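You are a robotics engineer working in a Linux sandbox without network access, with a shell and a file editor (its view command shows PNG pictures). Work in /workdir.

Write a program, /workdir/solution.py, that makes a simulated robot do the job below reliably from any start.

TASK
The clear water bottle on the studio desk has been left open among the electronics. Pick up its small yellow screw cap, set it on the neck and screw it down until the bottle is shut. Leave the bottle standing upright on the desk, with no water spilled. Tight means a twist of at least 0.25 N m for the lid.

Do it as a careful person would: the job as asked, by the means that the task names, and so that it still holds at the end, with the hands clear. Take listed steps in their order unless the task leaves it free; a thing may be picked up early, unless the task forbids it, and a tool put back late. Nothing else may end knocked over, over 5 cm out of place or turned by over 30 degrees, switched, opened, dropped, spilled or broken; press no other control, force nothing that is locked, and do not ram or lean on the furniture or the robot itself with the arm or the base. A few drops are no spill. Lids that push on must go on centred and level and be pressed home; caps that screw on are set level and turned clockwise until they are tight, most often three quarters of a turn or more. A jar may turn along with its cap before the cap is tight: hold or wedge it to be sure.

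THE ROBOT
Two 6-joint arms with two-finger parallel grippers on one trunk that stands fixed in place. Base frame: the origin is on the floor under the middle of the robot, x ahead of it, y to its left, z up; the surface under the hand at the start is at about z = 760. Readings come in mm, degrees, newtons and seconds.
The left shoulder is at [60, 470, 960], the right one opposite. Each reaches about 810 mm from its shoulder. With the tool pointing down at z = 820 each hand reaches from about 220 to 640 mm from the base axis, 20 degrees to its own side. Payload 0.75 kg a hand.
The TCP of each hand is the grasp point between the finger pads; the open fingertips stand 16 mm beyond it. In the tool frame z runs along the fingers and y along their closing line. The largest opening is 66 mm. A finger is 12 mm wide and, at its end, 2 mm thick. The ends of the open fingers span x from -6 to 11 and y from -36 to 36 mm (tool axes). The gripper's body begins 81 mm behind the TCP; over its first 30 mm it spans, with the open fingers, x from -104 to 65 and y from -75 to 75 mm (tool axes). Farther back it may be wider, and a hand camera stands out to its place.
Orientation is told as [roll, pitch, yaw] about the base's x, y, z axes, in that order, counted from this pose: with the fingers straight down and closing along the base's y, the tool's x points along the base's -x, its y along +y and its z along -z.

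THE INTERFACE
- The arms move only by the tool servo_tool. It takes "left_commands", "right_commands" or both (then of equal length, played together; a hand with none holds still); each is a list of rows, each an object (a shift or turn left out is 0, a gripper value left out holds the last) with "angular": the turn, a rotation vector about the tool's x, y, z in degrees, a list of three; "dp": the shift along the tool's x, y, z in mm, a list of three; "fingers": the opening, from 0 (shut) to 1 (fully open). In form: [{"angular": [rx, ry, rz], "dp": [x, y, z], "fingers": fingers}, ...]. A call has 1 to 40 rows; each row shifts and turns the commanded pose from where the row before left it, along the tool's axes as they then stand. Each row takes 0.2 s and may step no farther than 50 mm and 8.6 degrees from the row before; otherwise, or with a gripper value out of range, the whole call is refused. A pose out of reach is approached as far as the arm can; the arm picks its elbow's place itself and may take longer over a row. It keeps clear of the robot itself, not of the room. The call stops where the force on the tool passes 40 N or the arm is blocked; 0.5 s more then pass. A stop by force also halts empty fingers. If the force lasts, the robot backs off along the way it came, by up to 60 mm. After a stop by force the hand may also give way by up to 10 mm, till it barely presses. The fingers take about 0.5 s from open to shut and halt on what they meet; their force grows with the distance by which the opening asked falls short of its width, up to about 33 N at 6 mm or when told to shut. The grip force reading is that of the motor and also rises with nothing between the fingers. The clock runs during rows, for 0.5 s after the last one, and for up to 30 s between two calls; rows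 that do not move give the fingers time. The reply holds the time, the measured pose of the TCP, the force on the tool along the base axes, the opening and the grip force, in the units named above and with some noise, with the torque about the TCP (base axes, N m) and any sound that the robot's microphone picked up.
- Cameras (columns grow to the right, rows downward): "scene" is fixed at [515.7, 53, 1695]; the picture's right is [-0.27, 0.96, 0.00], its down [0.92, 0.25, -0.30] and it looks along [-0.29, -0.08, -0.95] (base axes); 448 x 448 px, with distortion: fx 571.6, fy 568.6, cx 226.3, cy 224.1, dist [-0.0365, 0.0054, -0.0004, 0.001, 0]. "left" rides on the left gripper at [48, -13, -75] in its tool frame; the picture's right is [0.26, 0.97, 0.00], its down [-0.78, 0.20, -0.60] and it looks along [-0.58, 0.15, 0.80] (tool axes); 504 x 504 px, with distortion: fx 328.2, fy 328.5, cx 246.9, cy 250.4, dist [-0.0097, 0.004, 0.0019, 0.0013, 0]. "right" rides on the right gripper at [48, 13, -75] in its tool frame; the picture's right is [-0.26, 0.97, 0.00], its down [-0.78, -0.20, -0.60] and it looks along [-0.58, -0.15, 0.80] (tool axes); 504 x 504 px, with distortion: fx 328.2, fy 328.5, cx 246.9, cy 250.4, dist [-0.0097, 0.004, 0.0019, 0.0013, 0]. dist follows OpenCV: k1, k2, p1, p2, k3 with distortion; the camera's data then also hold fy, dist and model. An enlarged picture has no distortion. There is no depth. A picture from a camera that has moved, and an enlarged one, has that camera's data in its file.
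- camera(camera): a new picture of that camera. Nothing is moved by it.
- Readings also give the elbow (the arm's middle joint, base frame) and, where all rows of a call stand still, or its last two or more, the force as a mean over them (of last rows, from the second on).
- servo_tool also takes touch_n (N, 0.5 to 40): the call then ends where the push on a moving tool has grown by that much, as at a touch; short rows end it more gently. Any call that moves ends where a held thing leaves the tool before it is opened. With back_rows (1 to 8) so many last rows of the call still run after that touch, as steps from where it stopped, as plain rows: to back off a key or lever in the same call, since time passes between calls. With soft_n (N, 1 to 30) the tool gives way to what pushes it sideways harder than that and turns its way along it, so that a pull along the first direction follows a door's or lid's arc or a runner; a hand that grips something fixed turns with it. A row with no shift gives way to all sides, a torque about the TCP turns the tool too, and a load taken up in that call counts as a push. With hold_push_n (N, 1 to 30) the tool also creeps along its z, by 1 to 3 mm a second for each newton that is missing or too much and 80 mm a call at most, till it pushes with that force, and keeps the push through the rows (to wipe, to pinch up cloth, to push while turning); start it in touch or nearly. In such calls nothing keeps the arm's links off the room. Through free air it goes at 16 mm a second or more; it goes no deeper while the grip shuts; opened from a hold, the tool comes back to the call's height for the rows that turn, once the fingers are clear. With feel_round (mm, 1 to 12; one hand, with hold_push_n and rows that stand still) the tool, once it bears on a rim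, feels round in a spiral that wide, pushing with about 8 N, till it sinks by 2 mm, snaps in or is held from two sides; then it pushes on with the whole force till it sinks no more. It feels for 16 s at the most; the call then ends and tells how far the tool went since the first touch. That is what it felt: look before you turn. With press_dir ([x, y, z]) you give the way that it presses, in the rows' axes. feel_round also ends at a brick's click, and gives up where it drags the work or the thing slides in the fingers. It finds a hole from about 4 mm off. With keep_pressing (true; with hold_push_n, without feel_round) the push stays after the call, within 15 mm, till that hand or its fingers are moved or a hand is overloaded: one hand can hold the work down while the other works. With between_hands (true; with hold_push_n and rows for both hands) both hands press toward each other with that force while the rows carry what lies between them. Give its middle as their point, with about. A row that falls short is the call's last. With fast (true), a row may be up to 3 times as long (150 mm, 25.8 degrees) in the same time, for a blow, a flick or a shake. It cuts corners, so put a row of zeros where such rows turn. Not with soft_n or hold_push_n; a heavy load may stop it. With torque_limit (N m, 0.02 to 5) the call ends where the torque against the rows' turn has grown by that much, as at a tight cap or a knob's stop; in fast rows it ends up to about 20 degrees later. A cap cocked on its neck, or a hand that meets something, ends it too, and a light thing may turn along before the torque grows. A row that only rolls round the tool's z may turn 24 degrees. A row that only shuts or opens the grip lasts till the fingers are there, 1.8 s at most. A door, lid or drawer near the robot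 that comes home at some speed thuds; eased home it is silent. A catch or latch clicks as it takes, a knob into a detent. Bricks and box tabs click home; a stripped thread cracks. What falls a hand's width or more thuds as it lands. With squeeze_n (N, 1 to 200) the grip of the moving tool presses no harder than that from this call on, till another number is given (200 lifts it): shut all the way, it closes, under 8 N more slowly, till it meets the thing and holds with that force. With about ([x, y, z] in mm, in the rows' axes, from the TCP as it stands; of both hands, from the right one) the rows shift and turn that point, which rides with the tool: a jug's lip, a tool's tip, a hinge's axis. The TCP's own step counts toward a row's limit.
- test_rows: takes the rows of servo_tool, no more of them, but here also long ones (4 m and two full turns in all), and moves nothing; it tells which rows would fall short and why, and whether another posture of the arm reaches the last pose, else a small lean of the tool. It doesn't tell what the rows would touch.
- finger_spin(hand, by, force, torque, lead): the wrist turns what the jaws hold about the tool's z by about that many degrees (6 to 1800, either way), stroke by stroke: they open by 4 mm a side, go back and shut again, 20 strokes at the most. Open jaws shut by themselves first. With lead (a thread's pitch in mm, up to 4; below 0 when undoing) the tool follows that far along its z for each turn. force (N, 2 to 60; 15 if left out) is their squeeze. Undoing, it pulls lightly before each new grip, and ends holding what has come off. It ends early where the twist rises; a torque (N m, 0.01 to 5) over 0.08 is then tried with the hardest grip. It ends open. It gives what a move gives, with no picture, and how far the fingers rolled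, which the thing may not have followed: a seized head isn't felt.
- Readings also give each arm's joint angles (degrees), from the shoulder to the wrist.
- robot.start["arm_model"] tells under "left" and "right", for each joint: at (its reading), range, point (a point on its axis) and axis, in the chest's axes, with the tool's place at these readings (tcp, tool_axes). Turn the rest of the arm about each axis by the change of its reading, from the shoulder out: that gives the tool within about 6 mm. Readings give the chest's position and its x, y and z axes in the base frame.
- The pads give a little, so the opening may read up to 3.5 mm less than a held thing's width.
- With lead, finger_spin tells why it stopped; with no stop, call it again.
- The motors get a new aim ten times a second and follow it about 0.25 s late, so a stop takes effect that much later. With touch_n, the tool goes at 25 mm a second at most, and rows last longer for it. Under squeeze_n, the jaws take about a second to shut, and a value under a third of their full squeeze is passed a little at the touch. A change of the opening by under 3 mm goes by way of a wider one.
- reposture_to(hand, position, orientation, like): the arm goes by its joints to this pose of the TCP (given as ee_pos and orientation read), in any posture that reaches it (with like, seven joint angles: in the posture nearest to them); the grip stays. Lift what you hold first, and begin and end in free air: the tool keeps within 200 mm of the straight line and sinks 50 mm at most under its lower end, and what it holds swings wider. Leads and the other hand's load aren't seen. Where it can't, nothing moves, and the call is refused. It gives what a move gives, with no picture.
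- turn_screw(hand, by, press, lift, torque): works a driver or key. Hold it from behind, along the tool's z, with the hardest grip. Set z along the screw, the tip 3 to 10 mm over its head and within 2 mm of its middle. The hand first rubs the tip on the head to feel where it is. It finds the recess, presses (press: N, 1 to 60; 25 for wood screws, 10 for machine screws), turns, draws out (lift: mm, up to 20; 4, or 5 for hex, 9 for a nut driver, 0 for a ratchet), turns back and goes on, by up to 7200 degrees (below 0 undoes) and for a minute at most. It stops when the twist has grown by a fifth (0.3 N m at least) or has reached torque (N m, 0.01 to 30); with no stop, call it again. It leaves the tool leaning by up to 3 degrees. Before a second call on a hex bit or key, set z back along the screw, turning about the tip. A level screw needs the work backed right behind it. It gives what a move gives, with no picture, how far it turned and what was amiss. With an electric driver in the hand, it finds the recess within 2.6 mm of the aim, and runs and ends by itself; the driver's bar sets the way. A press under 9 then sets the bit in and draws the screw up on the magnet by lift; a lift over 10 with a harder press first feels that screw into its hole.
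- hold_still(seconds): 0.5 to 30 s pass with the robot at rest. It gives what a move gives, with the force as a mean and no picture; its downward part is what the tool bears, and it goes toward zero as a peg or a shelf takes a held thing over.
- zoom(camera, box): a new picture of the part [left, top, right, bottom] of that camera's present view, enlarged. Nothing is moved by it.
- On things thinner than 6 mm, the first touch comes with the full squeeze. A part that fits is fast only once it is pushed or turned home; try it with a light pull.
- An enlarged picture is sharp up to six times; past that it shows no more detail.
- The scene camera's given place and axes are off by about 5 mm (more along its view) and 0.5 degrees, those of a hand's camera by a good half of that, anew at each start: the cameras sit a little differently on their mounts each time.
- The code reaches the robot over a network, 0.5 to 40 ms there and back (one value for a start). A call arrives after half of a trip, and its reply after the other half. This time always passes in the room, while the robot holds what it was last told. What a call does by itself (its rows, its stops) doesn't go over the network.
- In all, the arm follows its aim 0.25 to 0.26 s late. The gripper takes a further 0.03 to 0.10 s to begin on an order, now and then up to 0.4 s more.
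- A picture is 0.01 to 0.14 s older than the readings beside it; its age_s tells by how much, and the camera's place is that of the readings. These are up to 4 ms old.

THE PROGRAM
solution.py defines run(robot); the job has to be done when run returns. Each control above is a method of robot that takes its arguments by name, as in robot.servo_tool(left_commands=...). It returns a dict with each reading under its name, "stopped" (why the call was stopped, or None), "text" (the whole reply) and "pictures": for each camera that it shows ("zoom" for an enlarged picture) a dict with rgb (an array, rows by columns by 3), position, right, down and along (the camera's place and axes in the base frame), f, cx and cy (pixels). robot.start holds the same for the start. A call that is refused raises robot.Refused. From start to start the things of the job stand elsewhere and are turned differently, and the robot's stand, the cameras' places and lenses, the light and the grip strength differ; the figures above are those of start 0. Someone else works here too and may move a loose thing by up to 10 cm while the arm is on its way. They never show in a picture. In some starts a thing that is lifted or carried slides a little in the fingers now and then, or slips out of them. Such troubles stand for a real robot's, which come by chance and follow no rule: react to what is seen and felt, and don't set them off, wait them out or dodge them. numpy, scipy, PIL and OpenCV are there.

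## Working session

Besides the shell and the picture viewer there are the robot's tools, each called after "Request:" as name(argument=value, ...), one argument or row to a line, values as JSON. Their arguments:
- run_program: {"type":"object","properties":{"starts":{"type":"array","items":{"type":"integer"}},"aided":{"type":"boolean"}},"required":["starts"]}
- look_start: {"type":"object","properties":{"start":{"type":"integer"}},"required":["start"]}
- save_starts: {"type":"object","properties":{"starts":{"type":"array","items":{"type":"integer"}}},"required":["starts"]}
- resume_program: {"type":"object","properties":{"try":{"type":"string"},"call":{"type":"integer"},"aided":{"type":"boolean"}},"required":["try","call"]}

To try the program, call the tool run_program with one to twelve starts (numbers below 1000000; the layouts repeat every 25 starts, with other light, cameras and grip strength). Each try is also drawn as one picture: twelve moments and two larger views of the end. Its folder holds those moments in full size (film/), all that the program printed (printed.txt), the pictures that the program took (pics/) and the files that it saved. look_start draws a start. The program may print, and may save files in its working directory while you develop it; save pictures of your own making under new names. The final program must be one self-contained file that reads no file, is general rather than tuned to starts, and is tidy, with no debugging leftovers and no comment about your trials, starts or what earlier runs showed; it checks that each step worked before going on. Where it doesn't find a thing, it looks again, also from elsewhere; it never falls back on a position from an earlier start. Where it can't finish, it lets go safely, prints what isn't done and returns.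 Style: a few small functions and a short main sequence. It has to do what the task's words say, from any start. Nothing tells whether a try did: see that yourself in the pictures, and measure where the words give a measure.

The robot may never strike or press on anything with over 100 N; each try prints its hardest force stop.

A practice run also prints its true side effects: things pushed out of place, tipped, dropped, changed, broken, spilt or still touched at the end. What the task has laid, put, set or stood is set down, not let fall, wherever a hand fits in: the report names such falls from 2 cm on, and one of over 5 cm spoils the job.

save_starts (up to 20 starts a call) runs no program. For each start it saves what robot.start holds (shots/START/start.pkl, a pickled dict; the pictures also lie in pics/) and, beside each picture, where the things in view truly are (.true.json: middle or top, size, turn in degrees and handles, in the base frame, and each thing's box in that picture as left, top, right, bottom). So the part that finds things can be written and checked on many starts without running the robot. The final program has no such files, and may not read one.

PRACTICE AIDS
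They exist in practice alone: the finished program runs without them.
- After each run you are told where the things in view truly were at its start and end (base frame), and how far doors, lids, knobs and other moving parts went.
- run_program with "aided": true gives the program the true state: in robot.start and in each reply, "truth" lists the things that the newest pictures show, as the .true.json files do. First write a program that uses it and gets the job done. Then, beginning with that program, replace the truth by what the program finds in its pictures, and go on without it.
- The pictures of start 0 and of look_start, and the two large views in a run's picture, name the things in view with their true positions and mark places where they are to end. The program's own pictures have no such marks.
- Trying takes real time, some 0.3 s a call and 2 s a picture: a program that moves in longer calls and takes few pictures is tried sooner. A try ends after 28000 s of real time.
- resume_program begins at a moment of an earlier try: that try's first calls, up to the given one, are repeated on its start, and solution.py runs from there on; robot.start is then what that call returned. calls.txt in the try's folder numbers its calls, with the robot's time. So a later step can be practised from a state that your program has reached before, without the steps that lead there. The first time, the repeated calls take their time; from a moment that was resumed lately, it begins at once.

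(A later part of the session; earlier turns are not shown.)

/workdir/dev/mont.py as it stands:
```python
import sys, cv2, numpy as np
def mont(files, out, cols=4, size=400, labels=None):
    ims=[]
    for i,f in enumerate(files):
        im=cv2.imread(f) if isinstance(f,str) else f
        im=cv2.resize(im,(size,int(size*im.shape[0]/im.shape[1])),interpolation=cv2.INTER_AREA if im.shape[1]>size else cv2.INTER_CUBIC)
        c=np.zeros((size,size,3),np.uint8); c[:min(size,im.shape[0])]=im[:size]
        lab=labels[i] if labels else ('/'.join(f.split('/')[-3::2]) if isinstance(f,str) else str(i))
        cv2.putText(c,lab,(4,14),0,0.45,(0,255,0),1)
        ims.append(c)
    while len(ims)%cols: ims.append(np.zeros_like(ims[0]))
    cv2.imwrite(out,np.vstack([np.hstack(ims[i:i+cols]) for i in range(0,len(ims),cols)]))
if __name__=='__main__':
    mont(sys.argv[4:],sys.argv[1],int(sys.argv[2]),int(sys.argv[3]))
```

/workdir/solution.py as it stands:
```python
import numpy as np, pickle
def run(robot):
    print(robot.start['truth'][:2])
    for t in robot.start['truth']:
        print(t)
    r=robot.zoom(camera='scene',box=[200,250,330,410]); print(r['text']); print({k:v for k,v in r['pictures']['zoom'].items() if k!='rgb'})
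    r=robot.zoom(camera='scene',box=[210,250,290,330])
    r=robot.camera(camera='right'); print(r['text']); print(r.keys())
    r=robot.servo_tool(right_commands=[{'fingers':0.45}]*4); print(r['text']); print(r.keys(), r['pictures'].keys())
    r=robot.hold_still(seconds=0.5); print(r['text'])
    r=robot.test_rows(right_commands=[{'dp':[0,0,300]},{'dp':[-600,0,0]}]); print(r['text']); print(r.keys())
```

Request:
run_program(
  starts=[11],
  aided=true,
)

```text
start 11: the program ran to its end; ended at 3 s after 6 calls; force stops 0; side effects: none; picture: runs/003_start11/film.png
truly, at the start (base frame, mm): water bottle middle [415.0, 24.0, 866.0], turned -18.0 degrees; lid middle [340.0, -20.0, 766.0], turned -90.0 degrees; keypad zero key middle [588.0, -92.0, 767.0], slid to -0.0 (shut 0.0, open 1.0); right arrow key middle [587.0, -60.0, 767.0], slid to -0.0 (shut 0.0, open 1.0); keypad full-stop key middle [588.0, -119.0, 767.0], slid to -0.0 (shut 0.0, open 1.0); down arrow key middle [587.0, -42.0, 767.0], slid to -0.0 (shut 0.0, open 1.0); keypad enter key middle [588.0, -137.0, 767.0], slid to -0.0 (shut 0.0, open 1.0); left arrow key middle [587.0, -24.0, 767.0], slid to -0.0 (shut 0.0, open 1.0); second control key middle [586.0, 4.0, 767.0], slid to -0.0 (shut 0.0, open 1.0)
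truly, at the end (base frame, mm): water bottle middle [415.0, 24.0, 866.0], turned -18.0 degrees; lid middle [340.0, -20.0, 766.0], turned -90.0 degrees; keypad zero key middle [588.0, -92.0, 767.0], slid to -0.0 (shut 0.0, open 1.0); right arrow key middle [587.0, -60.0, 767.0], slid to -0.0 (shut 0.0, open 1.0); keypad full-stop key middle [588.0, -119.0, 767.0], slid to -0.0 (shut 0.0, open 1.0); down arrow key middle [587.0, -42.0, 767.0], slid to -0.0 (shut 0.0, open 1.0); keypad enter key middle [588.0, -137.0, 767.0], slid to -0.0 (shut 0.0, open 1.0); left arrow key middle [587.0, -24.0, 767.0], slid to -0.0 (shut 0.0, open 1.0); second control key middle [586.0, 4.0, 767.0], slid to -0.0 (shut 0.0, open 1.0)
truly, parts that move: keypad zero key slides from 0 (shut) to 1 (open) mm: -0 at the start, -0 to -0 on the way, -0 at the end; right arrow key slides from 0 (shut) to 1 (open) mm: -0 at the start, -0 to -0 on the way, -0 at the end; keypad full-stop key slides from 0 (shut) to 1 (open) mm: -0 at the start, -0 to -0 on the way, -0 at the end; down arrow key slides from 0 (shut) to 1 (open) mm: -0 at the start, -0 to -0 on the way, -0 at the end; keypad enter key slides from 0 (shut) to 1 (open) mm: -0 at the start, -0 to -0 on the way, -0 at the end; left arrow key slides from 0 (shut) to 1 (open) mm: -0 at the start, -0 to -0 on the way, -0 at the end; second control key slides from 0 (shut) to 1 (open) mm: -0 at the start, -0 to -0 on the way, -0 at the end
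y([-0.1181, -0.4353, -0.8925]), 'along': array([ 0.2338,  0.8613, -0.4511]), 'f': 1583.2, 'cx': 116.4, 'cy': -72.3, 'age_s': 0.101}
taken
dict_keys(['stopped', 'text', 'taken', 'truth', 'pictures'])
time: 1.7
left_ee_pos: [270.9, 105.5, 1120.1]
left_orientation: [0.6, 0.3, -0.1]
left_force: [4.1, -5.2, 6.2]
left_mean force: [3.09, -5.96, 5.81]
left_wrist_torque: [0.36, 0.17, 0.01]
left_width: 66.0
left_gripper_force: 0.1
left_joint angles: [60.0, 15.1, 0.0, 58.3, 0.0, 107.2, 59.9]
left_elbow: [128.9, 352.9, 1234.3]
right_ee_pos: [275.3, -91.5, 1079.3]
right_orientation: [-0.7, 0.2, 0.1]
right_force: [-3.1, -4.0, -5.2]
right_mean force: [-3.05, -5.74, -5.18]
right_wrist_torque: [0.37, -0.09, 0.01]
right_width: 30.3
right_gripper_force: 0.0
right_joint angles: [60.4, 16.4, 0.0, 64.4, -0.1, 99.9, 60.3]
right_elbow: [132.6, -347.4, 1230.9]
right joints allow a turn about the tool's z of: [110.0, -230.0]
chest position: [0.0, -0.1, 960.1]
chest axes: [[1.0, 0.0, 0.0], [0.0, 1.0, 0.0], [0.0, 0.0, 1.0]]
dict_keys(['stopped', 'text', 'time', 'left_ee_pos', 'left_orientation', 'left_force', 'left_mean force', 'left_wrist_torque', 'left_width', 'left_gripper_force', 'left_joint angles', 'left_elbow', 'right_ee_pos', 'right_orientation', 'right_force', 'right_mean force', 'right_wrist_torque', 'right_width', 'right_gripper_force', 'right_joint angles', 'right_elbow', "right joints allow a turn about the tool's z of", 'chest position', 'chest axes', 'truth', 'pictures']) dict_keys([])
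time: 2.7
left_ee_pos: [270.9, 105.5, 1120.0]
left_orientation: [0.6, 0.3, -0.1]
left_force: [2.2, -4.7, 5.3]
left_mean force: [3.28, -5.19, 5.33]
left_wrist_torque: [0.32, 0.16, 0.04]
left_width: 66.0
left_gripper_force: 0.1
left_joint angles: [60.0, 15.1, 0.0, 58.3, 0.0, 107.2, 59.9]
left_elbow: [128.9, 352.9, 1234.3]
right_ee_pos: [275.3, -91.4, 1079.4]
right_orientation: [-0.7, 0.2, 0.1]
right_force: [-2.9, -5.2, -4.0]
right_mean force: [-2.74, -5.42, -4.37]
right_wrist_torque: [0.35, -0.09, 0.07]
right_width: 30.3
right_gripper_force: 0.0
right_joint angles: [60.4, 16.4, 0.0, 64.4, -0.1, 99.9, 60.3]
right_elbow: [132.6, -347.4, 1230.9]
chest position: [0.0, -0.1, 960.1]
chest axes: [[1.0, 0.0, 0.0], [0.0, 1.0, 0.0], [0.0, 0.0, 1.0]]
right hand would fall short: row 2 (row 2: joint 2 at its end (1 is at the shoulder); short by 347.0 mm and 0.0 degrees; no clear posture reaches the last pose from here)
dict_keys(['stopped', 'text', 'right hand would fall short', 'truth', 'pictures'])
```

View /workdir/dev/hands.png

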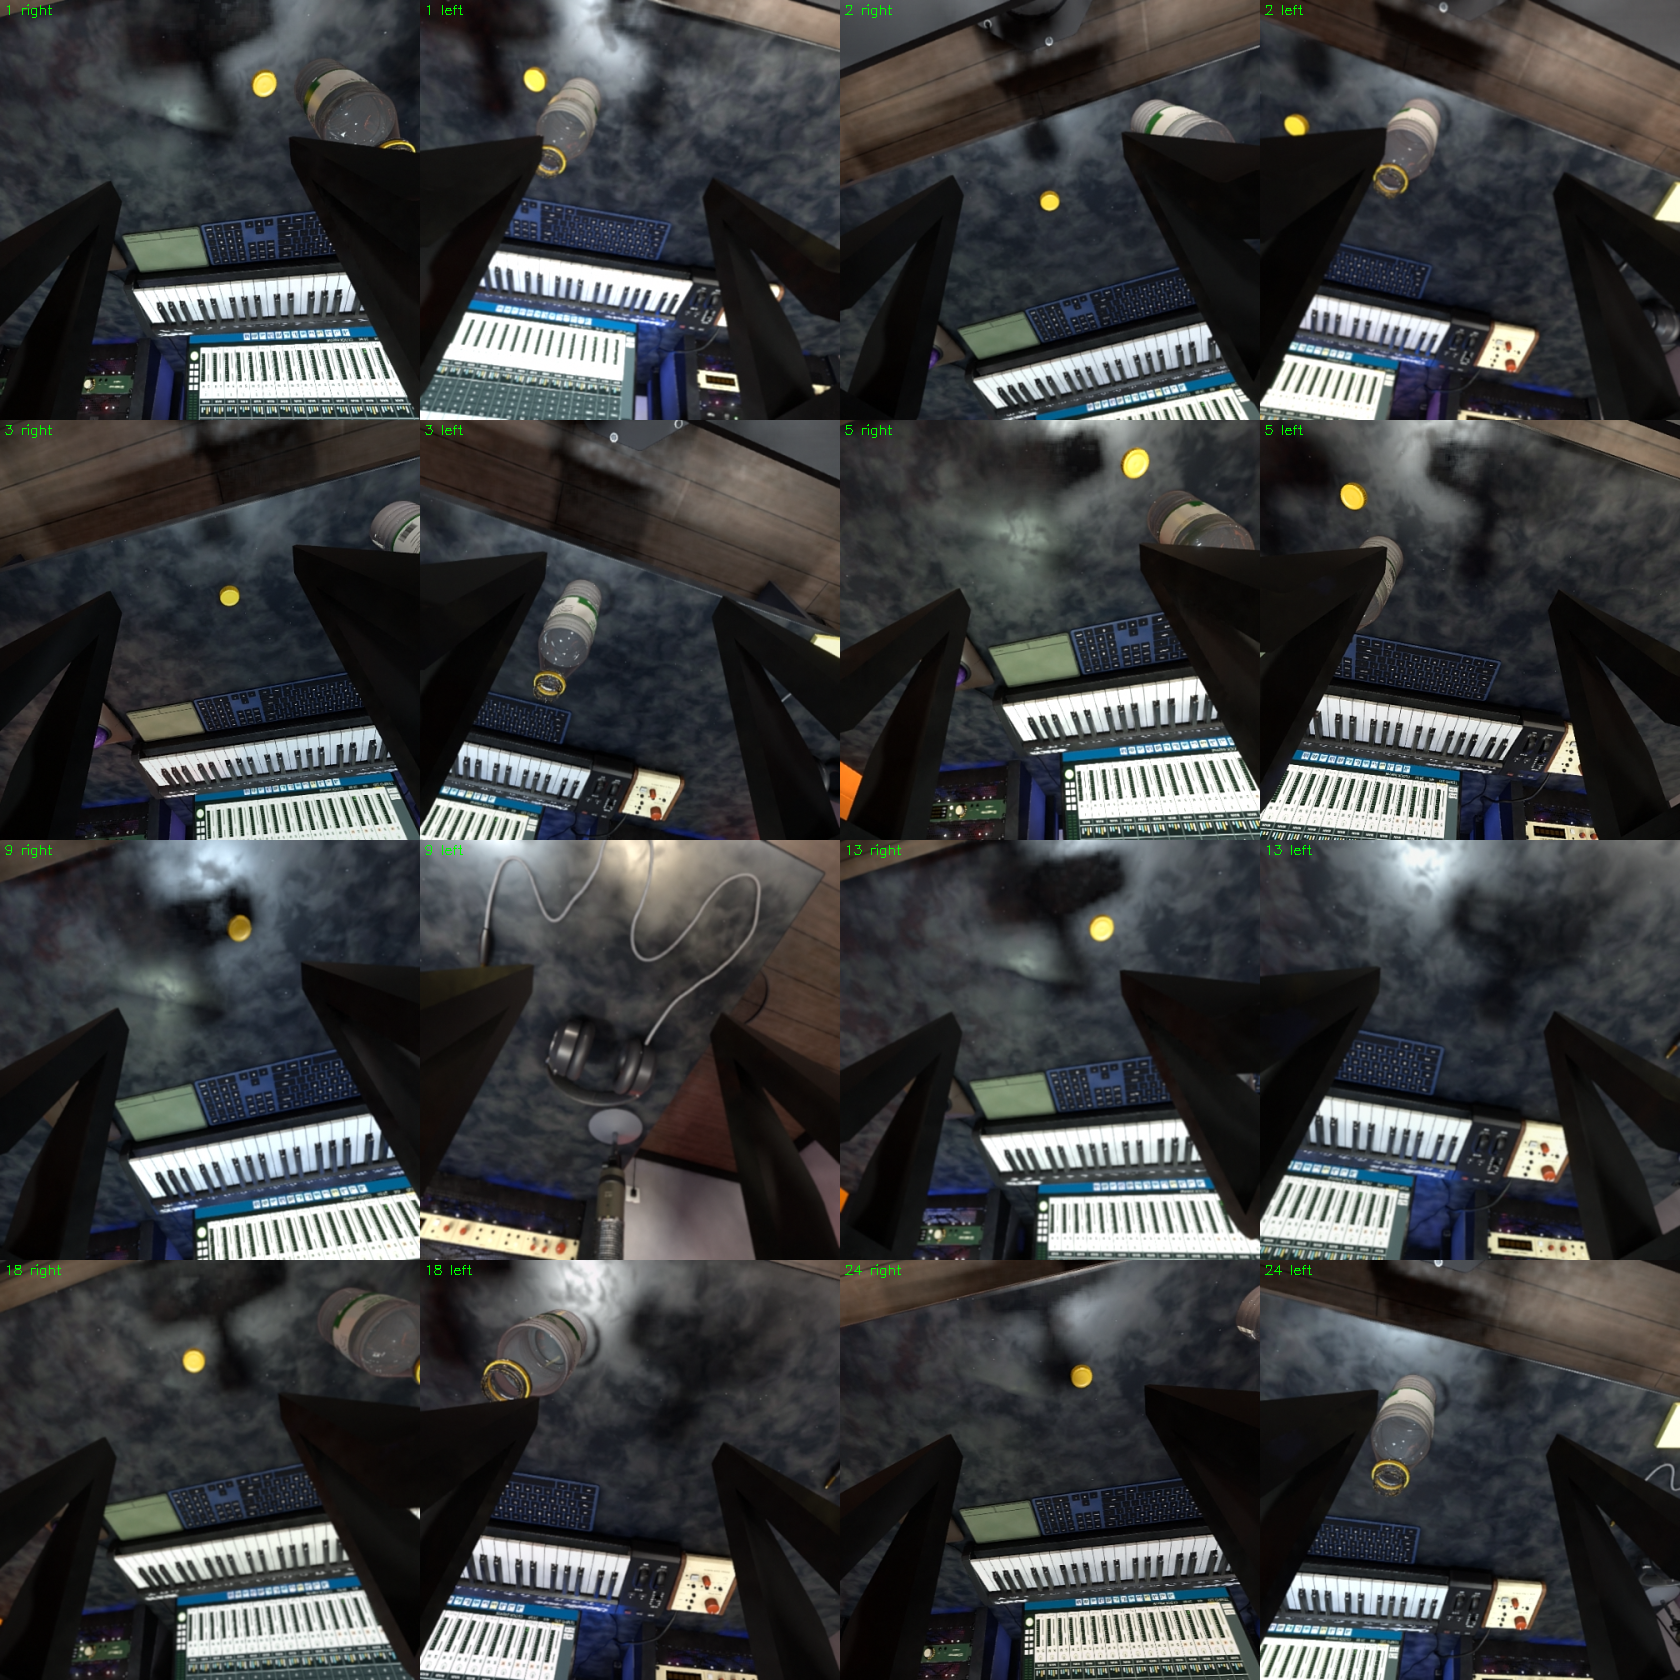

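```bash
cd /workdir; ls -R runs/003_start11; cat runs/003_start11/calls.txt; head -c 1500 runs/003_start11/printed.txt; cd runs/003_start11/pics; python3 ../../../dev/mont.py /workdir/dev/m.png 2 800 *zoom*.png; python3 -c "
import cv2,glob
for f in sorted(glob.glob('*.png')): print(f,cv2.imread(f).shape)"; cat *zoom*.json | head -c 3000
```

```text
runs/003_start11:
calls.txt
film
film.png
pics
printed.txt
solution.py

runs/003_start11/film:
00_0s.png
01_0s.png
02_0s.png
03_0s.png
04_0s.png
05_0s.png
06_3s.png
07_3s.png
08_3s.png
09_3s.png
10_3s.png
11_3s.png

runs/003_start11/pics:
000_left.json
000_left.png
000_right.json
000_right.png
000_scene.json
000_scene.png
001_zoom.json
001_zoom.png
002_zoom.json
002_zoom.png
003_right.json
003_right.png
1 0.1 s zoom
2 0.1 s zoom
3 0.1 s camera
4 1.7 s servo_tool
5 2.7 s hold_still
6 2.7 s test_rows
[{'name': 'water bottle', 'centre': [415.0, 24.0, 866.0], 'size': [64.0, 64.0, 213.0], 'yaw': -18.0, 'tilt': 0, 'foot_top_z': [760.0, 973.0]}, {'name': 'lid', 'centre': [340.0, -20.0, 766.0], 'size': [32.0, 32.0, 13.0], 'yaw': -90.0, 'tilt': 0, 'foot_top_z': [760.0, 773.0]}]
{'name': 'water bottle', 'centre': [415.0, 24.0, 866.0], 'size': [64.0, 64.0, 213.0], 'yaw': -18.0, 'tilt': 0, 'foot_top_z': [760.0, 973.0]}
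{'name': 'lid', 'centre': [340.0, -20.0, 766.0], 'size': [32.0, 32.0, 13.0], 'yaw': -90.0, 'tilt': 0, 'foot_top_z': [760.0, 773.0]}
{'name': 'keypad zero key', 'centre': [588.0, -92.0, 767.0], 'handles': [[588.0, -92.0, 768.0]], 'moves': 'slides', 'axis': [0.04, 0.0, -1.0], 'now': -0.0, 'shut_open': [0.0, 1.0]}
{'name': 'right arrow key', 'centre': [587.0, -60.0, 767.0], 'handles': [[587.0, -60.0, 768.0]], 'moves': 'slides', 'axis': [0.04, 0.0, -1.0], 'now': -0.0, 'shut_open': [0.0, 1.0]}
{'name': 'keypad full-stop key', 'centre': [588.0, -119.0, 767.0], 'handles': [[588.0, -119.0, 768.0]], 'moves': 'slides', 'axis': [0.04, 0.0, -1.0], 'now': -0.0, 'shut_open': [0.0, 1.0]}
{'name': 'down arrow key', 'centre': [587.0, -42.0, 767.0], 'handles': [[587.0, -42.0, 768.0]], 'moves': 'slides', 'axis': [0.04, 0.0, -1.0], 'now': -0.0, 'shut_open': [0.0, 1.0]}
{'name': 'keypad enter key', 'centre': [588.0, -137.0, 767.0], 'handles': [[588.0, -137.0, 768.0]], 'moves': 'slides', 'axis': [0.04, 0.0, -1.0], 'now': -0.0, 'shut_open': [0.0, 1.0]}
{'name': 'left arrow key', 'centre': 000_left.png (504, 504, 3)
000_right.png (504, 504, 3)
000_scene.png (448, 448, 3)
001_zoom.png (448, 448, 3)
002_zoom.png (448, 448, 3)
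003_right.png (504, 504, 3)
{"position": [208.6, -595.8, 1358.9], "right": [0.9651, -0.2619, 0.0], "down": [-0.1181, -0.4353, -0.8925], "along": [0.2338, 0.8613, -0.4511], "f": 1583.2, "cx": 116.4, "cy": -72.3, "age_s": 0.101}{"position": [208.6, -595.8, 1358.9], "right": [0.9651, -0.2619, 0.0], "down": [-0.1181, -0.4353, -0.8925], "along": [0.2338, 0.8613, -0.4511], "f": 3177.6, "cx": 92.1, "cy": -145.1, "age_s": 0.074}
```

View /workdir/dev/m.png

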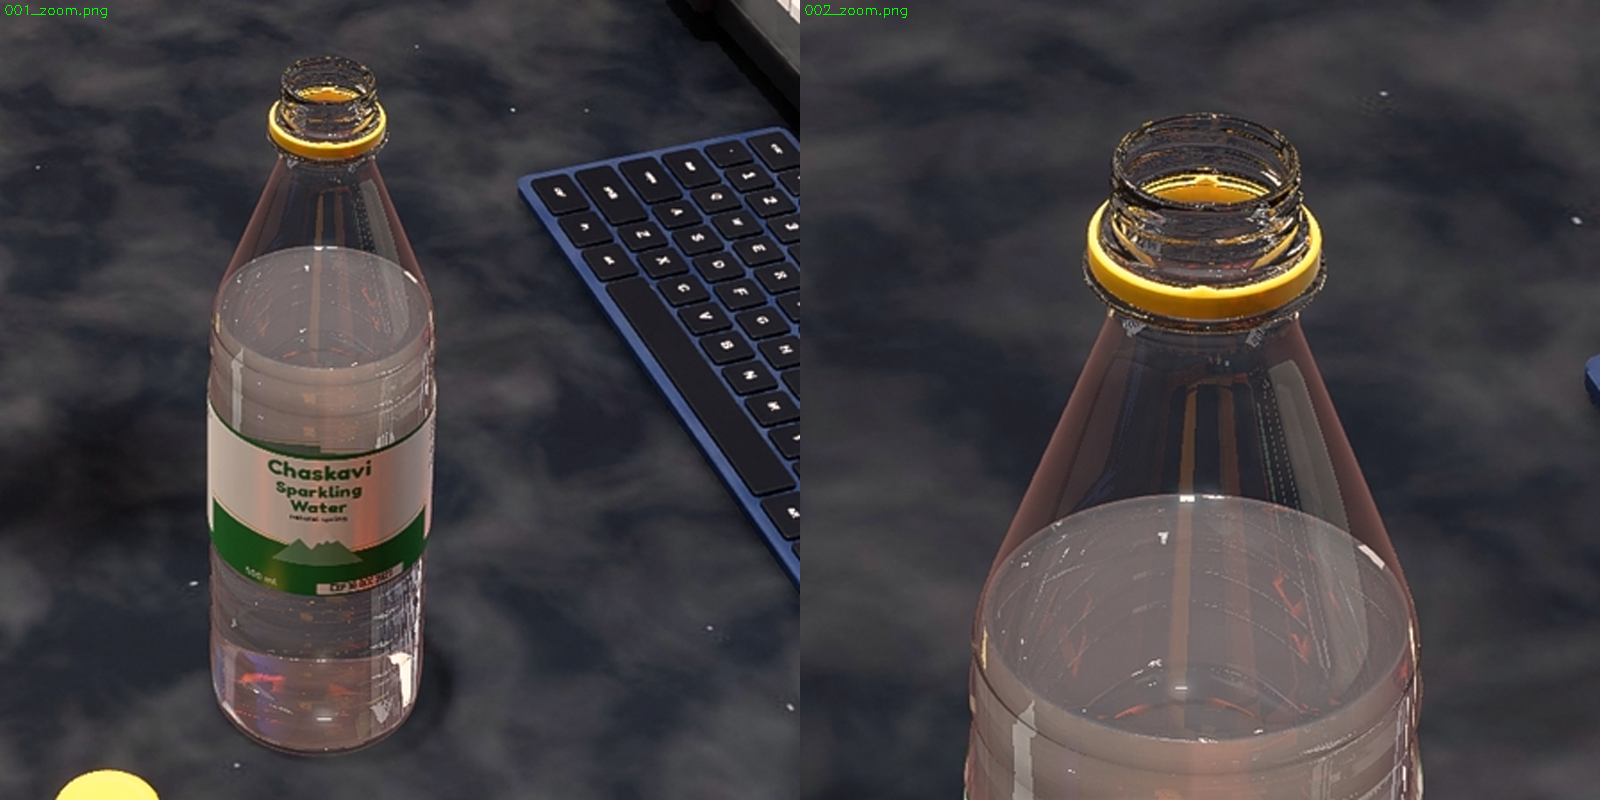

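```bash
cd /workdir; cat > dev/lib0.py <<'E'
import numpy as np, pickle, cv2
from scipy.spatial.transform import Rotation as Rot
np.set_printoptions(precision=2, suppress=True, linewidth=160)
DOWN=np.diag([-1.,1.,-1.])
def rotz(a): return Rot.from_euler('z',a,degrees=True).as_matrix()
def rv(R): return Rot.from_matrix(R).as_rotvec(degrees=True)
def mat(v): return Rot.from_rotvec(v,degrees=True).as_matrix()
def rpy(R): return Rot.from_matrix(R@DOWN).as_euler('xyz',degrees=True)
LOG=[]
class Arm:
    def __init__(s,robot,side):
        s.robot=robot; s.side=side; s.take(robot.start); s.cp,s.cR=s.p.copy(),s.R.copy()
    def take(s,r):
        s.r=r; s.p=np.array(r[s.side+'_ee_pos']); s.R=Rot.from_euler('xyz',r[s.side+'_orientation'],degrees=True).as_matrix()@DOWN
        s.q=np.array(r[s.side+'_joint angles']); s.w=r[s.side+'_width']; s.F=np.array(r[s.side+'_force']); s.T=np.array(r[s.side+'_wrist_torque'])
        return r
    def rows(s,rows,**k):
        return s.take(s.robot.servo_tool(**{s.side+'_commands':rows},**k))
    def shift(s,d,turn=np.eye(3),step=30,settle=2,**k):
        w=rv(turn); n=int(max(1,np.ceil(np.linalg.norm(d)/step),np.ceil(np.linalg.norm(w)/8)))
        rows=[];R=s.cR.copy()
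        for i in range(n):
            rows.append({'dp':(R.T@d/n).tolist(),'angular':(R.T@w/n).tolist()}); R=mat(w/n)@R
        s.cp=s.cp+d; s.cR=R
        return s.rows(rows+[{}]*settle,**k)
    def goto(s,p,R=None,**k):
        R=s.cR if R is None else R
        return s.shift(np.array(p)-s.cp,R@s.cR.T,**k)
    def show(s,tag=''):
        print(tag,s.side,'t',s.r['time'],'p',s.p,'p-cmd',s.p-s.cp,'rot-cmd',rv(s.R@s.cR.T),'q',s.q,'w',s.w,'F',s.F,'T',s.T,s.r['stopped'] or '')
def truth(r,name):
    for t in r.get('truth',[]):
        if t['name']==name: return t
def snap(robot,cam,tag,box=None):
    r=robot.camera(camera=cam) if box is None else robot.zoom(camera=cam,box=[int(b) for b in box])
    p=r['pictures'][cam if box is None else 'zoom']
    LOG.append(dict(tag=tag,cam=cam,pic=p,truth=[t for t in r.get('truth',[]) if 'size' in t]))
    pickle.dump(LOG,open('log.pkl','wb'))
    return p,r
E
cat > dev/e1.py <<'E'
def run(robot):
    L,R=Arm(robot,'left'),Arm(robot,'right')
    b=np.array(truth(robot.start,'water bottle')['centre']); c=np.array(truth(robot.start,'lid')['centre'])
    az=np.degrees(np.arctan2(b[1]-470,b[0]-60)); u=rotz(az)[:,0]
    RL=np.array([[0,0,1.],np.cross(u,[0,0,1]),u]).T
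    print(robot.test_rows(left_commands=[{'dp':(L.R.T@(np.r_[b[:2],1050]-u*150-L.p)).tolist(),'angular':rv(L.R.T@RL).tolist()}])['text'])
    RL2=RL@rotz(180)
    print(robot.test_rows(left_commands=[{'dp':(L.R.T@(np.r_[b[:2],1050]-u*150-L.p)).tolist(),'angular':rv(L.R.T@RL2).tolist()}])['text'])
    L.goto([300,250,1100]); L.show('away')
    R.goto([c[0],c[1],1000],DOWN); R.show('a')
    R.rows([{}]*3); R.show('still')
    for i in range(6):
        R.shift(np.array([1.,0,0])); R.show('x+1')
    for i in range(6):
        R.shift(np.array([-1.,0,0])); R.show('x-1')
    for i in range(4):
        R.shift(np.array([0,1.,0])); R.show('y+1')
    for i in range(4):
        R.shift(np.array([0,-1.,0])); R.show('y-1')
    snap(robot,'right','1000')
    R.goto([c[0],c[1],900]); R.show('b'); snap(robot,'right','900')
    R.goto([c[0],c[1],830]); R.show('b'); snap(robot,'right','830')
    snap(robot,'right','830z',[150,60,400,310])
    snap(robot,'scene','830')
E
cat dev/lib0.py dev/e1.py > solution.py
python3 - <<'E'
import pickle,numpy as np
from scipy.spatial.transform import Rotation as Rot
np.set_printoptions(precision=2, suppress=True, linewidth=160)
for i in range(0,25,4):
    s=pickle.load(open(f'shots/{i}/start.pkl','rb'))
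    for c in('right','left'):
        R=Rot.from_euler('xyz',s[c+'_orientation'],degrees=True).as_matrix()@np.diag([-1,1,-1.])
        p=s['pictures'][c]
        print(i,c,R.T@(p['position']-s[c+'_ee_pos']),R.T@p['along'],p['cx'],p['cy'],p['dist'])
E
```

```text
0 right [ 48.09  13.82 -74.4 ] [-0.58 -0.15  0.8 ] 246.9 250.4 [-0.01  0.    0.    0.    0.  ]
0 left [ 47.78 -12.19 -76.18] [-0.57  0.15  0.8 ] 246.9 250.4 [-0.01  0.    0.    0.    0.  ]
4 right [ 47.82  13.43 -74.31] [-0.58 -0.15  0.8 ] 246.9 250.4 [-0.01  0.    0.    0.    0.  ]
4 left [ 47.27 -12.79 -75.69] [-0.57  0.15  0.8 ] 246.9 250.4 [-0.01  0.    0.    0.    0.  ]
8 right [ 49.09  13.14 -74.08] [-0.58 -0.15  0.8 ] 246.9 250.4 [-0.01  0.    0.    0.    0.  ]
8 left [ 49.07 -12.49 -75.88] [-0.58  0.15  0.8 ] 246.9 250.4 [-0.01  0.    0.    0.    0.  ]
12 right [ 48.77  12.61 -74.48] [-0.58 -0.15  0.8 ] 246.9 250.4 [-0.01  0.    0.    0.    0.  ]
12 left [ 48.59 -12.41 -75.18] [-0.58  0.15  0.8 ] 246.9 250.4 [-0.01  0.    0.    0.    0.  ]
16 right [ 48.77  12.71 -74.48] [-0.58 -0.15  0.8 ] 246.9 250.4 [-0.01  0.    0.    0.    0.  ]
16 left [ 48.57 -12.39 -75.68] [-0.58  0.15  0.8 ] 246.9 250.4 [-0.01  0.    0.    0.    0.  ]
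20 right [ 48.02  13.49 -74.64] [-0.58 -0.15  0.8 ] 246.9 250.4 [-0.01  0.    0.    0.    0.  ]
20 left [ 47.47 -12.69 -75.69] [-0.58  0.15  0.8 ] 246.9 250.4 [-0.01  0.    0.    0.    0.  ]
24 right [ 48.92  13.21 -74.33] [-0.58 -0.15  0.8 ] 246.9 250.4 [-0.01  0.    0.    0.    0.  ]
24 left [ 48.47 -12.16 -75.3 ] [-0.58  0.15  0.8 ] 246.9 250.4 [-0.01  0.    0.    0.    0.  ]
```

Request:
run_program(
  starts=[7],
  aided=true,
)

```text
start 7: the program ran to its end; ended at 32 s after 32 calls; force stops 0; side effects: none; picture: runs/004_start7/film.png
truly, at the start (base frame, mm): water bottle middle [448.0, 29.0, 866.0], turned 30.0 degrees; lid middle [490.0, -170.0, 766.0], turned -90.0 degrees
truly, at the end (base frame, mm): water bottle middle [448.0, 29.0, 866.0], turned 30.0 degrees; lid middle [490.0, -170.0, 766.0], turned -90.0 degrees; left arrow key middle [737.0, -174.0, 767.0], slid to -0.0 (shut 0.0, open 1.0); second control key middle [736.0, -146.0, 767.0], slid to -0.0 (shut 0.0, open 1.0); down arrow key middle [737.0, -192.0, 767.0], slid to -0.0 (shut 0.0, open 1.0); menu key middle [736.0, -121.0, 767.0], slid to -0.0 (shut 0.0, open 1.0); right arrow key middle [737.0, -210.0, 767.0], slid to -0.0 (shut 0.0, open 1.0); second alt key middle [736.0, -99.0, 767.0], slid to -0.0 (shut 0.0, open 1.0); keypad zero key middle [738.0, -242.0, 767.0], slid to -0.0 (shut 0.0, open 1.0); up arrow key middle [755.0, -192.0, 767.0], slid to -0.0 (shut 0.0, open 1.0); second shift key middle [754.0, -135.0, 767.0], slid to -0.0 (shut 0.0, open 1.0); keypad full-stop key middle [738.0, -269.0, 767.0], slid to -0.0 (shut 0.0, open 1.0); slash key middle [754.0, -101.0, 767.0], slid to -0.0 (shut 0.0, open 1.0); keypad one key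 middle [756.0, -233.0, 767.0], slid to -0.0 (shut 0.0, open 1.0); keypad enter key middle [738.0, -287.0, 767.0], slid to -0.0 (shut 0.0, open 1.0); full-stop key middle [754.0, -82.0, 767.0], slid to -0.0 (shut 0.0, open 1.0)
truly, parts that move: left arrow key slides from 0 (shut) to 1 (open) mm: -0 at the start, -0 to -0 on the way, -0 at the end; second control key slides from 0 (shut) to 1 (open) mm: -0 at the start, -0 to -0 on the way, -0 at the end; down arrow key slides from 0 (shut) to 1 (open) mm: -0 at the start, -0 to -0 on the way, -0 at the end; menu key slides from 0 (shut) to 1 (open) mm: -0 at the start, -0 to -0 on the way, -0 at the end; right arrow key slides from 0 (shut) to 1 (open) mm: -0 at the start, -0 to -0 on the way, -0 at the end; second alt key slides from 0 (shut) to 1 (open) mm: -0 at the start, -0 to -0 on the way, -0 at the end; keypad zero key slides from 0 (shut) to 1 (open) mm: -0 at the start, -0 to -0 on the way, -0 at the end; up arrow key slides from 0 (shut) to 1 (open) mm: -0 at the start, -0 to -0 on the way, -0 at the end
5 6.2] T [-0.28  0.22 -0.03] 
x-1 right t 16.2 p [ 494.  -169.9  999.6] p-cmd [ 1.   0.1 -0.4] rot-cmd [ 0.1  0.3 -0.2] q [34.6 37.9  0.  44.7  0.3 97.7 34.8] w 65.9 F [8.2 4.7 6.2] T [-0.24  0.29  0.02] 
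x-1 right t 17.3 p [ 493.2 -170.3  996.3] p-cmd [ 1.2 -0.3 -3.7] rot-cmd [-0.1  0.7 -0.2] q [34.6 37.8  0.  45.3  0.3 97.5 34.8] w 65.9 F [11.9  7.2  5.8] T [-0.29  0.22 -0.01] 
x-1 right t 18.4 p [ 492.2 -170.5  992.6] p-cmd [ 1.2 -0.5 -7.4] rot-cmd [-0.3  1.  -0.2] q [34.6 37.8  0.  46.1  0.3 97.1 34.8] w 65.9 F [15.4  9.9  6.1] T [-0.27  0.28 -0.03] 
x-1 right t 19.5 p [ 491.8 -170.1  992.5] p-cmd [ 1.8 -0.1 -7.5] rot-cmd [-0.3  1.  -0.1] q [34.7 37.8  0.  46.1  0.3 97.1 34.8] w 65.9 F [11.3  7.8  4.4] T [-0.19  0.13  0.02] 
y+1 right t 20.7 p [ 491.7 -170.1  992.5] p-cmd [ 1.7 -1.1 -7.5] rot-cmd [-0.3  1.  -0.1] q [34.7 37.8  0.  46.2  0.3 97.1 34.8] w 65.9 F [10.5  6.7  3.1] T [-0.18  0.12 -0.01] 
y+1 right t 21.8 p [ 491.1 -168.9  993.2] p-cmd [ 1.1 -0.9 -6.8] rot-cmd [-0.3  1.  -0.1] q [34.8 37.8  0.  46.   0.3 97.2 35. ] w 65.9 F [-6.7 -4.8 -5.3] T [-0.01 -0.18  0.05] 
y+1 right t 22.9 p [ 490.5 -168.2  993.4] p-cmd [ 0.5 -1.2 -6.6] rot-cmd [-0.3  0.9 -0.1] q [34.9 37.8  0.  46.   0.3 97.2 35. ] w 65.9 F [-8.6 -5.8 -5.5] T [ 0.13 -0.22 -0.01] 
y+1 right t 24.0 p [ 490.9 -167.   996.2] p-cmd [ 0.9 -1.  -3.8] rot-cmd [-0.1  0.7 -0.1] q [35.  37.8  0.  45.4  0.3 97.5 35.1] w 65.9 F [-14.8 -10.9  -8.2] T [ 0.14 -0.28  0.  ] 
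y-1 right t 25.2 p [ 490.8 -167.   996.2] p-cmd [ 0.8  0.  -3.8] rot-cmd [-0.1  0.7 -0.1] q [35.  37.8  0.  45.4  0.3 97.4 35.1] w 65.9 F [7.1 3.9 3.1] T [-0.09  0.03  0.  ] 
y-1 right t 26.3 p [ 490.7 -167.   996.1] p-cmd [ 0.7  1.  -3.9] rot-cmd [-0.1  0.7 -0.1] q [35.  37.8  0.  45.4  0.3 97.4 35.1] w 65.9 F [5.5 5.3 2.9] T [-0.11  0.08  0.  ] 
y-1 right t 27.4 p [ 490.7 -167.1  996. ] p-cmd [ 0.7  1.9 -4. ] rot-cmd [-0.1  0.7 -0.1] q [35.  37.8  0.  45.5  0.3 97.4 35.1] w 65.9 F [6.9 5.2 4.6] T [-0.12  0.09 -0.02] 
y-1 right t 28.5 p [ 490.5 -168.4  993.9] p-cmd [ 0.5  1.6 -6.1] rot-cmd [-0.3  0.9 -0.2] q [34.9 37.8  0.  45.9  0.3 97.3 35.1] w 65.9 F [14.3 10.1  6.5] T [-0.23  0.26 -0.03] 
b right t 30.3 p [ 489.5 -168.8  904.8] p-cmd [-0.5  1.2  4.8] rot-cmd [ 0.4 -0.  -0.2] q [34.9 37.4  0.  63.6  0.3 78.8 35. ] w 65.9 F [5.1 2.9 4.8] T [-0.23  0.26  0.  ] 
b right t 31.8 p [ 490.6 -167.7  834.7] p-cmd [0.6 2.3 4.7] rot-cmd [ 0.5 -0.2 -0.2] q [35.  42.   0.  69.2  0.4 68.4 35. ] w 65.9 F [2.9 2.4 5.4] T [-0.26  0.26  0.07]
```

```bash
cd /workdir; head -14 runs/004_start7/printed.txt | cut -c1-260; ls runs/004_start7; cd runs/004_start7/pics; python3 ../../../dev/mont.py /workdir/dev/m.png 3 500 $(ls *.png | grep -v ^000)
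```

```text
every row is in reach
left hand would fall short: row 1 (row 1: joint 4, 6 at its end (1 is at the shoulder); short by 3.0 mm and 3.0 degrees; another posture of the arm reaches the last pose)
away left t 2.2 p [ 302.9  247.5 1096.5] p-cmd [ 2.9 -2.5 -3.5] rot-cmd [0.4 0.5 0.1] q [42.5 -4.6  0.  88.4 -0.1 97.5 42.5] w 65.9 F [ 10.3 -10.8   4.9] T [-0.17 -0.33  0.03] 
a right t 4.9 p [ 489.4 -169.5 1003.1] p-cmd [-0.6  0.5  3.1] rot-cmd [ 0.2  0.1 -0.2] q [34.9 36.5  0.  46.4  0.3 97.  35.1] w 65.9 F [-22.1 -13.6  -8.7] T [ 0.14 -0.34 -0.05] 
still right t 6.1 p [ 489.6 -169.5 1003.2] p-cmd [-0.4  0.5  3.2] rot-cmd [ 0.3  0.1 -0.2] q [34.9 36.5  0.  46.4  0.3 97.  35.1] w 65.9 F [-19.8 -12.4  -7.5] T [ 0.09 -0.33  0.  ] 
x+1 right t 7.2 p [ 490.3 -169.  1002.7] p-cmd [-0.7  1.   2.7] rot-cmd [ 0.3  0.1 -0.2] q [34.9 36.7  0.  46.1  0.3 97.1 35.1] w 65.9 F [-22.9 -13.8  -8.1] T [ 0.14 -0.37 -0.04] 
x+1 right t 8.3 p [ 491.6 -169.4 1002.7] p-cmd [-0.4  0.6  2.7] rot-cmd [ 0.2  0.1 -0.2] q [34.7 37.   0.  45.5  0.3 97.4 35. ] w 65.9 F [-22.2 -12.7  -8. ] T [ 0.13 -0.36 -0.02] 
x+1 right t 9.4 p [ 492.4 -169.1 1002.9] p-cmd [-0.6  0.9  2.9] rot-cmd [ 0.2  0.1 -0.2] q [34.7 37.3  0.  45.   0.3 97.7 34.9] w 65.9 F [-21.1 -13.6  -9.5] T [ 0.13 -0.36 -0.03] 
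x+1 right t 10.6 p [ 493.3 -169.8 1002.9] p-cmd [-0.7  0.2  2.9] rot-cmd [ 0.2  0.1 -0.2] q [34.6 37.6  0.  44.5  0.3 97.9 34.8] w 65.9 F [-23.1 -14.6  -8. ] T [ 0.13 -0.34 -0.08] 
x+1 right t 11.7 p [ 493.4 -169.8 1003. ] p-cmd [-1.6  0.2  3. ] rot-cmd [ 0.3  0.1 -0.2] q [34.6 37.6  0.  44.4  0.3 97.9 34.8] w 65.9 F [-20.5 -12.7  -7. ] T [ 0.14 -0.32 -0.05] 
x+1 right t 12.8 p [ 494.4 -169.5 1002.4] p-cmd [-1.6  0.5  2.4] rot-cmd [ 0.2  0.1 -0.2] q [34.6 37.9  0.  44.1  0.3 98.  34.8] w 65.9 F [-21.9 -14.8  -7.7] T [ 0.11 -0.32 -0.06] 
x-1 right t 13.9 p [ 494.5 -169.5 1002.4] p-cmd [-0.5  0.5  2.4] rot-cmd [ 0.3  0.1 -0.2] q [34.6 37.9  0.  44.1  0.3 98.  34.8] w 65.9 F [-15.4 -11.3  -6.9] T [ 0.09 -0.29 -0.02] 
x-1 right t 15.1 p [ 494.3 -169.7 1001.1] p-cmd [0.3 0.3 1.1] rot-cmd [ 0.2  0.2 -0.2] q [34.6 37.9  0.  44.3  0.3 97.9 34.8] w 65.9 F [6.6 4.5 6.2] T [-0.28  0.22 -0.03] 
x-1 right t 16.2 p [ 494.  -169.9  999.6] p-cmd [ 1.   0.1 -0.4] rot-cmd [ 0.1  0.3 -0.2] q [34.6 37.9  0.  44.7  0.3 97.7 34.8] w 65.9 F [8.2 4.7 6.2] T [-0.24  0.29  0.02] 
calls.txt
film
film.png
log.pkl
pics
printed.txt
solution.py
```

View /workdir/dev/m.png

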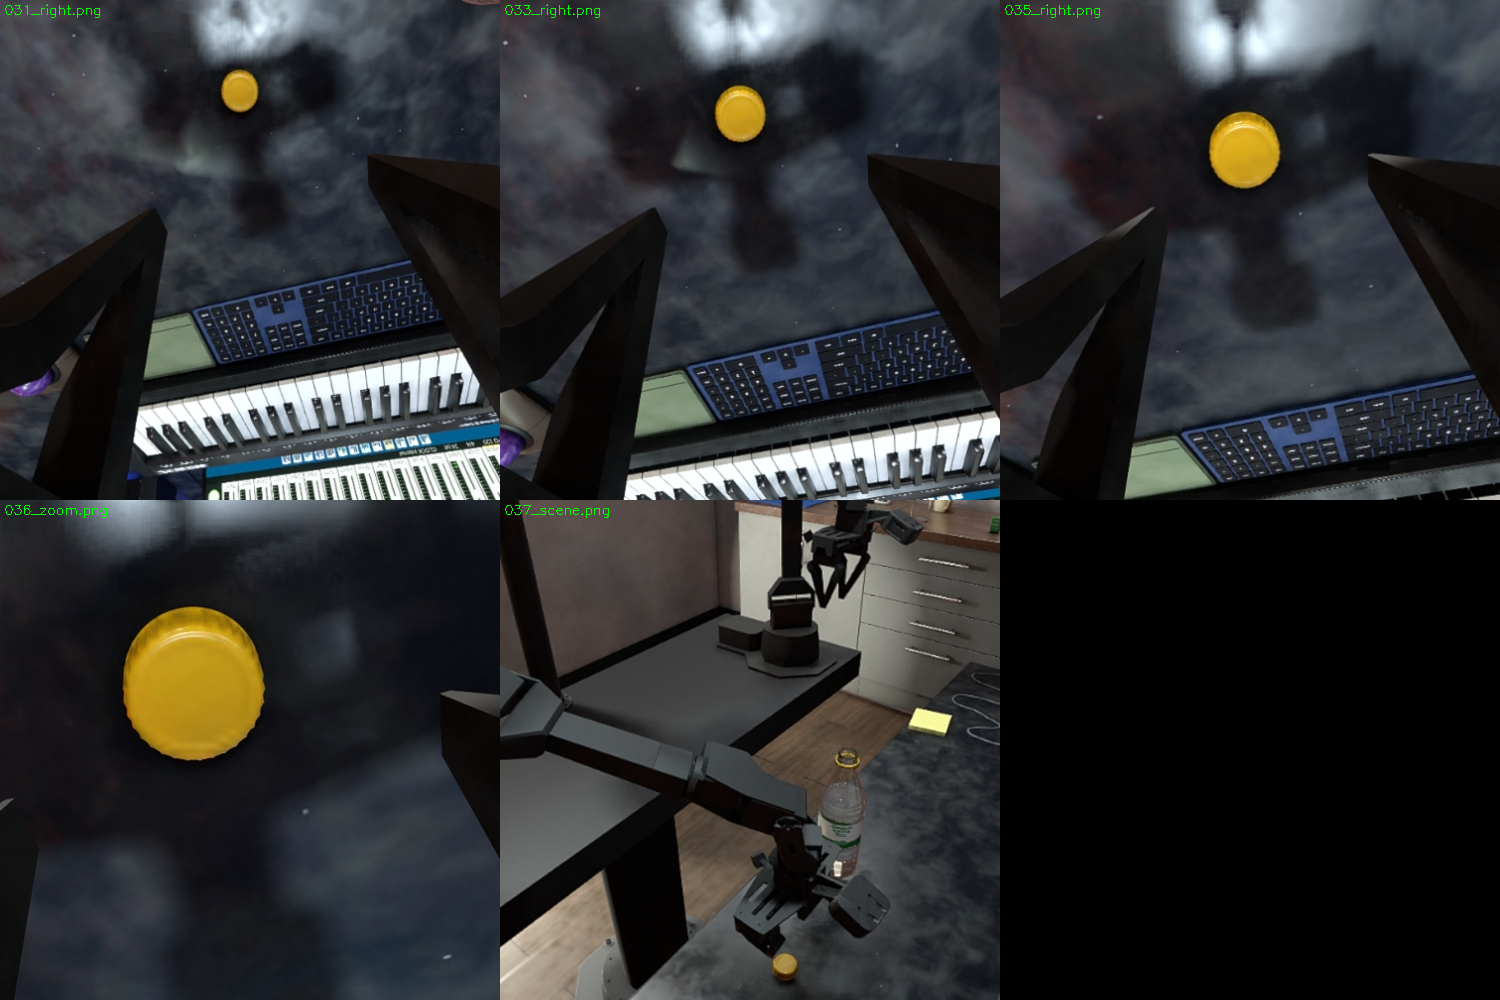

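```bash
cd /workdir; cat > dev/proxy.py <<'E'


# ---- development logging only ----
import pickle as _pk
class _Proxy:
    def __init__(s, robot):
        s._r = robot; s.start = robot.start; s.Refused = robot.Refused; s.log = [('start', {}, robot.start)]
    def __getattr__(s, name):
        f = getattr(s._r, name)
        def call(**k):
            r = f(**k); s.log.append((name, k, r)); return r
        return call
_run = run
def run(robot):
    p = _Proxy(robot)
    try:
        _run(p)
    finally:
        _pk.dump(p.log, open('calls.pkl', 'wb'))
E
cat > dev/kin.py <<'E'
J6=[0,1,3,4,5,6]
class Kin:
    def __init__(s,start,side):
        m=start['arm_model'][side]; C=np.array(start['chest axes']).T; c=np.array(start['chest position'])
        s.q0=np.array(m['at'])[J6]; s.pt=np.array(m['point'])[J6]@C.T+c; s.ax=np.array(m['axis'])[J6]@C.T
        s.ax/=np.linalg.norm(s.ax,axis=1)[:,None]
        s.p0=C@np.array(m['tcp'])+c; s.R0=Rot.from_matrix(C@np.array(m['tool_axes']).T).as_matrix(); s.lim=np.array(m['range'])[J6]
    def fk(s,q):
        R=np.eye(3); t=np.zeros(3); A=[];P=[]
        for a,p,d in zip(s.ax,s.pt,q-s.q0):
            A.append(R@a); P.append(R@p+t)
            M=mat(a*d); t=t+R@(p-M@p); R=R@M
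        p=R@s.p0+t; A=np.array(A)
        return p,R@s.R0,np.vstack([np.radians(np.cross(A,p-np.array(P))).T,A.T])
    def ik(s,p,R,q):
        q=np.array(q,float)
        for i in range(60):
            pp,RR,J=s.fk(q); e=np.r_[p-pp,rv(R@RR.T)]
            if np.abs(e).max()<1e-3: break
            d=np.linalg.solve(J.T@J+1e-4*np.eye(6),J.T@e); q+=d*min(1,15/np.abs(d).max())
        return q
E
cat > dev/e2.py <<'E'
def run(robot):
    L,R=Arm(robot,'left'),Arm(robot,'right')
    KL,KR=Kin(robot.start,'left'),Kin(robot.start,'right')
    b=np.array(truth(robot.start,'water bottle')['centre']); c=np.array(truth(robot.start,'lid')['centre'])
    az=np.degrees(np.arctan2(b[1]-470,b[0]-60)); u=rotz(az)[:,0]
    RL=np.array([[0,0,1.],np.cross(u,[0,0,1]),u]).T
    L.goto([300,300,1100]); L.show('away')
    def lag(A,K,tag):
        q=A.q[J6]; p,Rr,J=K.fk(q); d=np.linalg.solve(J,np.r_[A.cp-A.p,rv(A.cR@A.R.T)])
        tau=J.T@np.r_[A.F/1000*180/np.pi,A.T]
        print(tag,'q',q,'lag',d,'tau',tau,'fk',p-A.p)
    R.goto([c[0],c[1],1050],DOWN); lag(R,KR,'a')
    R.goto([c[0],c[1],900],DOWN); lag(R,KR,'a')
    for s in (1,-1,1,-1):
        q=KR.ik(R.cp,R.cR,R.q[J6])+s*np.array([2,3,-3,3,3,4.]); p,Rr,_=KR.fk(q); R.goto(p,Rr,step=10); lag(R,KR,'s%d'%s)
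    R.goto([c[0],c[1],830],DOWN); lag(R,KR,'a')
    snap(robot,'right','open'); snap(robot,'right','tipL',[100,170,200,270]); snap(robot,'right','tipR',[330,120,430,220])
    for a in (0,90,-90,0):
        R.goto(R.cp,rotz(a)@DOWN); lag(R,KR,'roll%d'%a); snap(robot,'right','roll%d'%a,[140,50,350,260])
    R.goto([c[0],c[1],790],DOWN); lag(R,KR,'a'); snap(robot,'right','790',[100,50,420,370])
    R.shift(np.array([0,0,-30.]),step=3,touch_n=5); R.show('touch'); print(R.r['text'].split('left_ee')[0])
    snap(robot,'right','touch',[100,50,420,370])
    R.rows([{}]*3); R.show('still'); R.cp,R.cR=R.p.copy(),R.R.copy()
    R.rows([{'fingers':0}]+[{}]*3); R.show('grip'); print(R.r['right_gripper_force'],truth(R.r,'lid'))
    snap(robot,'right','held',[100,50,420,370])
    R.shift(np.array([0,0,100.])); R.show('up'); p,r=snap(robot,'right','held',[130,80,390,340]);print(truth(r,'lid'))
    R.goto([c[0],c[1],1050],DOWN)
    R.goto([b[0],b[1],1050],DOWN); lag(R,KR,'over');p,r=snap(robot,'right','over');print(R.p,truth(r,'lid'))
    snap(robot,'right','over',[130,60,390,320])
    R.goto([b[0],b[1],1015],DOWN); lag(R,KR,'over');p,r=snap(robot,'right','over2',[130,60,390,320]);print(R.p,truth(r,'lid'))
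    p=np.r_[b[:2],925]-u*130
    q=KL.ik(p,RL,[50,0,130,0,-50,0]); print(q)
    L.take(robot.reposture_to(hand='left',position=(p+[0,0,60]).tolist(),orientation=rpy(RL).tolist(),like=np.insert(q,2,0).tolist())); L.cp,L.cR=p+[0,0,60],RL; L.show('rep'); lag(L,KL,'rep')
    L.goto(p); lag(L,KL,'l'); snap(robot,'left','side130')
    L.goto(p+u*70); lag(L,KL,'l'); snap(robot,'left','side60')
    snap(robot,'scene','s')
E
cat dev/lib0.py dev/kin.py dev/e2.py dev/proxy.py > solution.py
```

```text
(no output)
```

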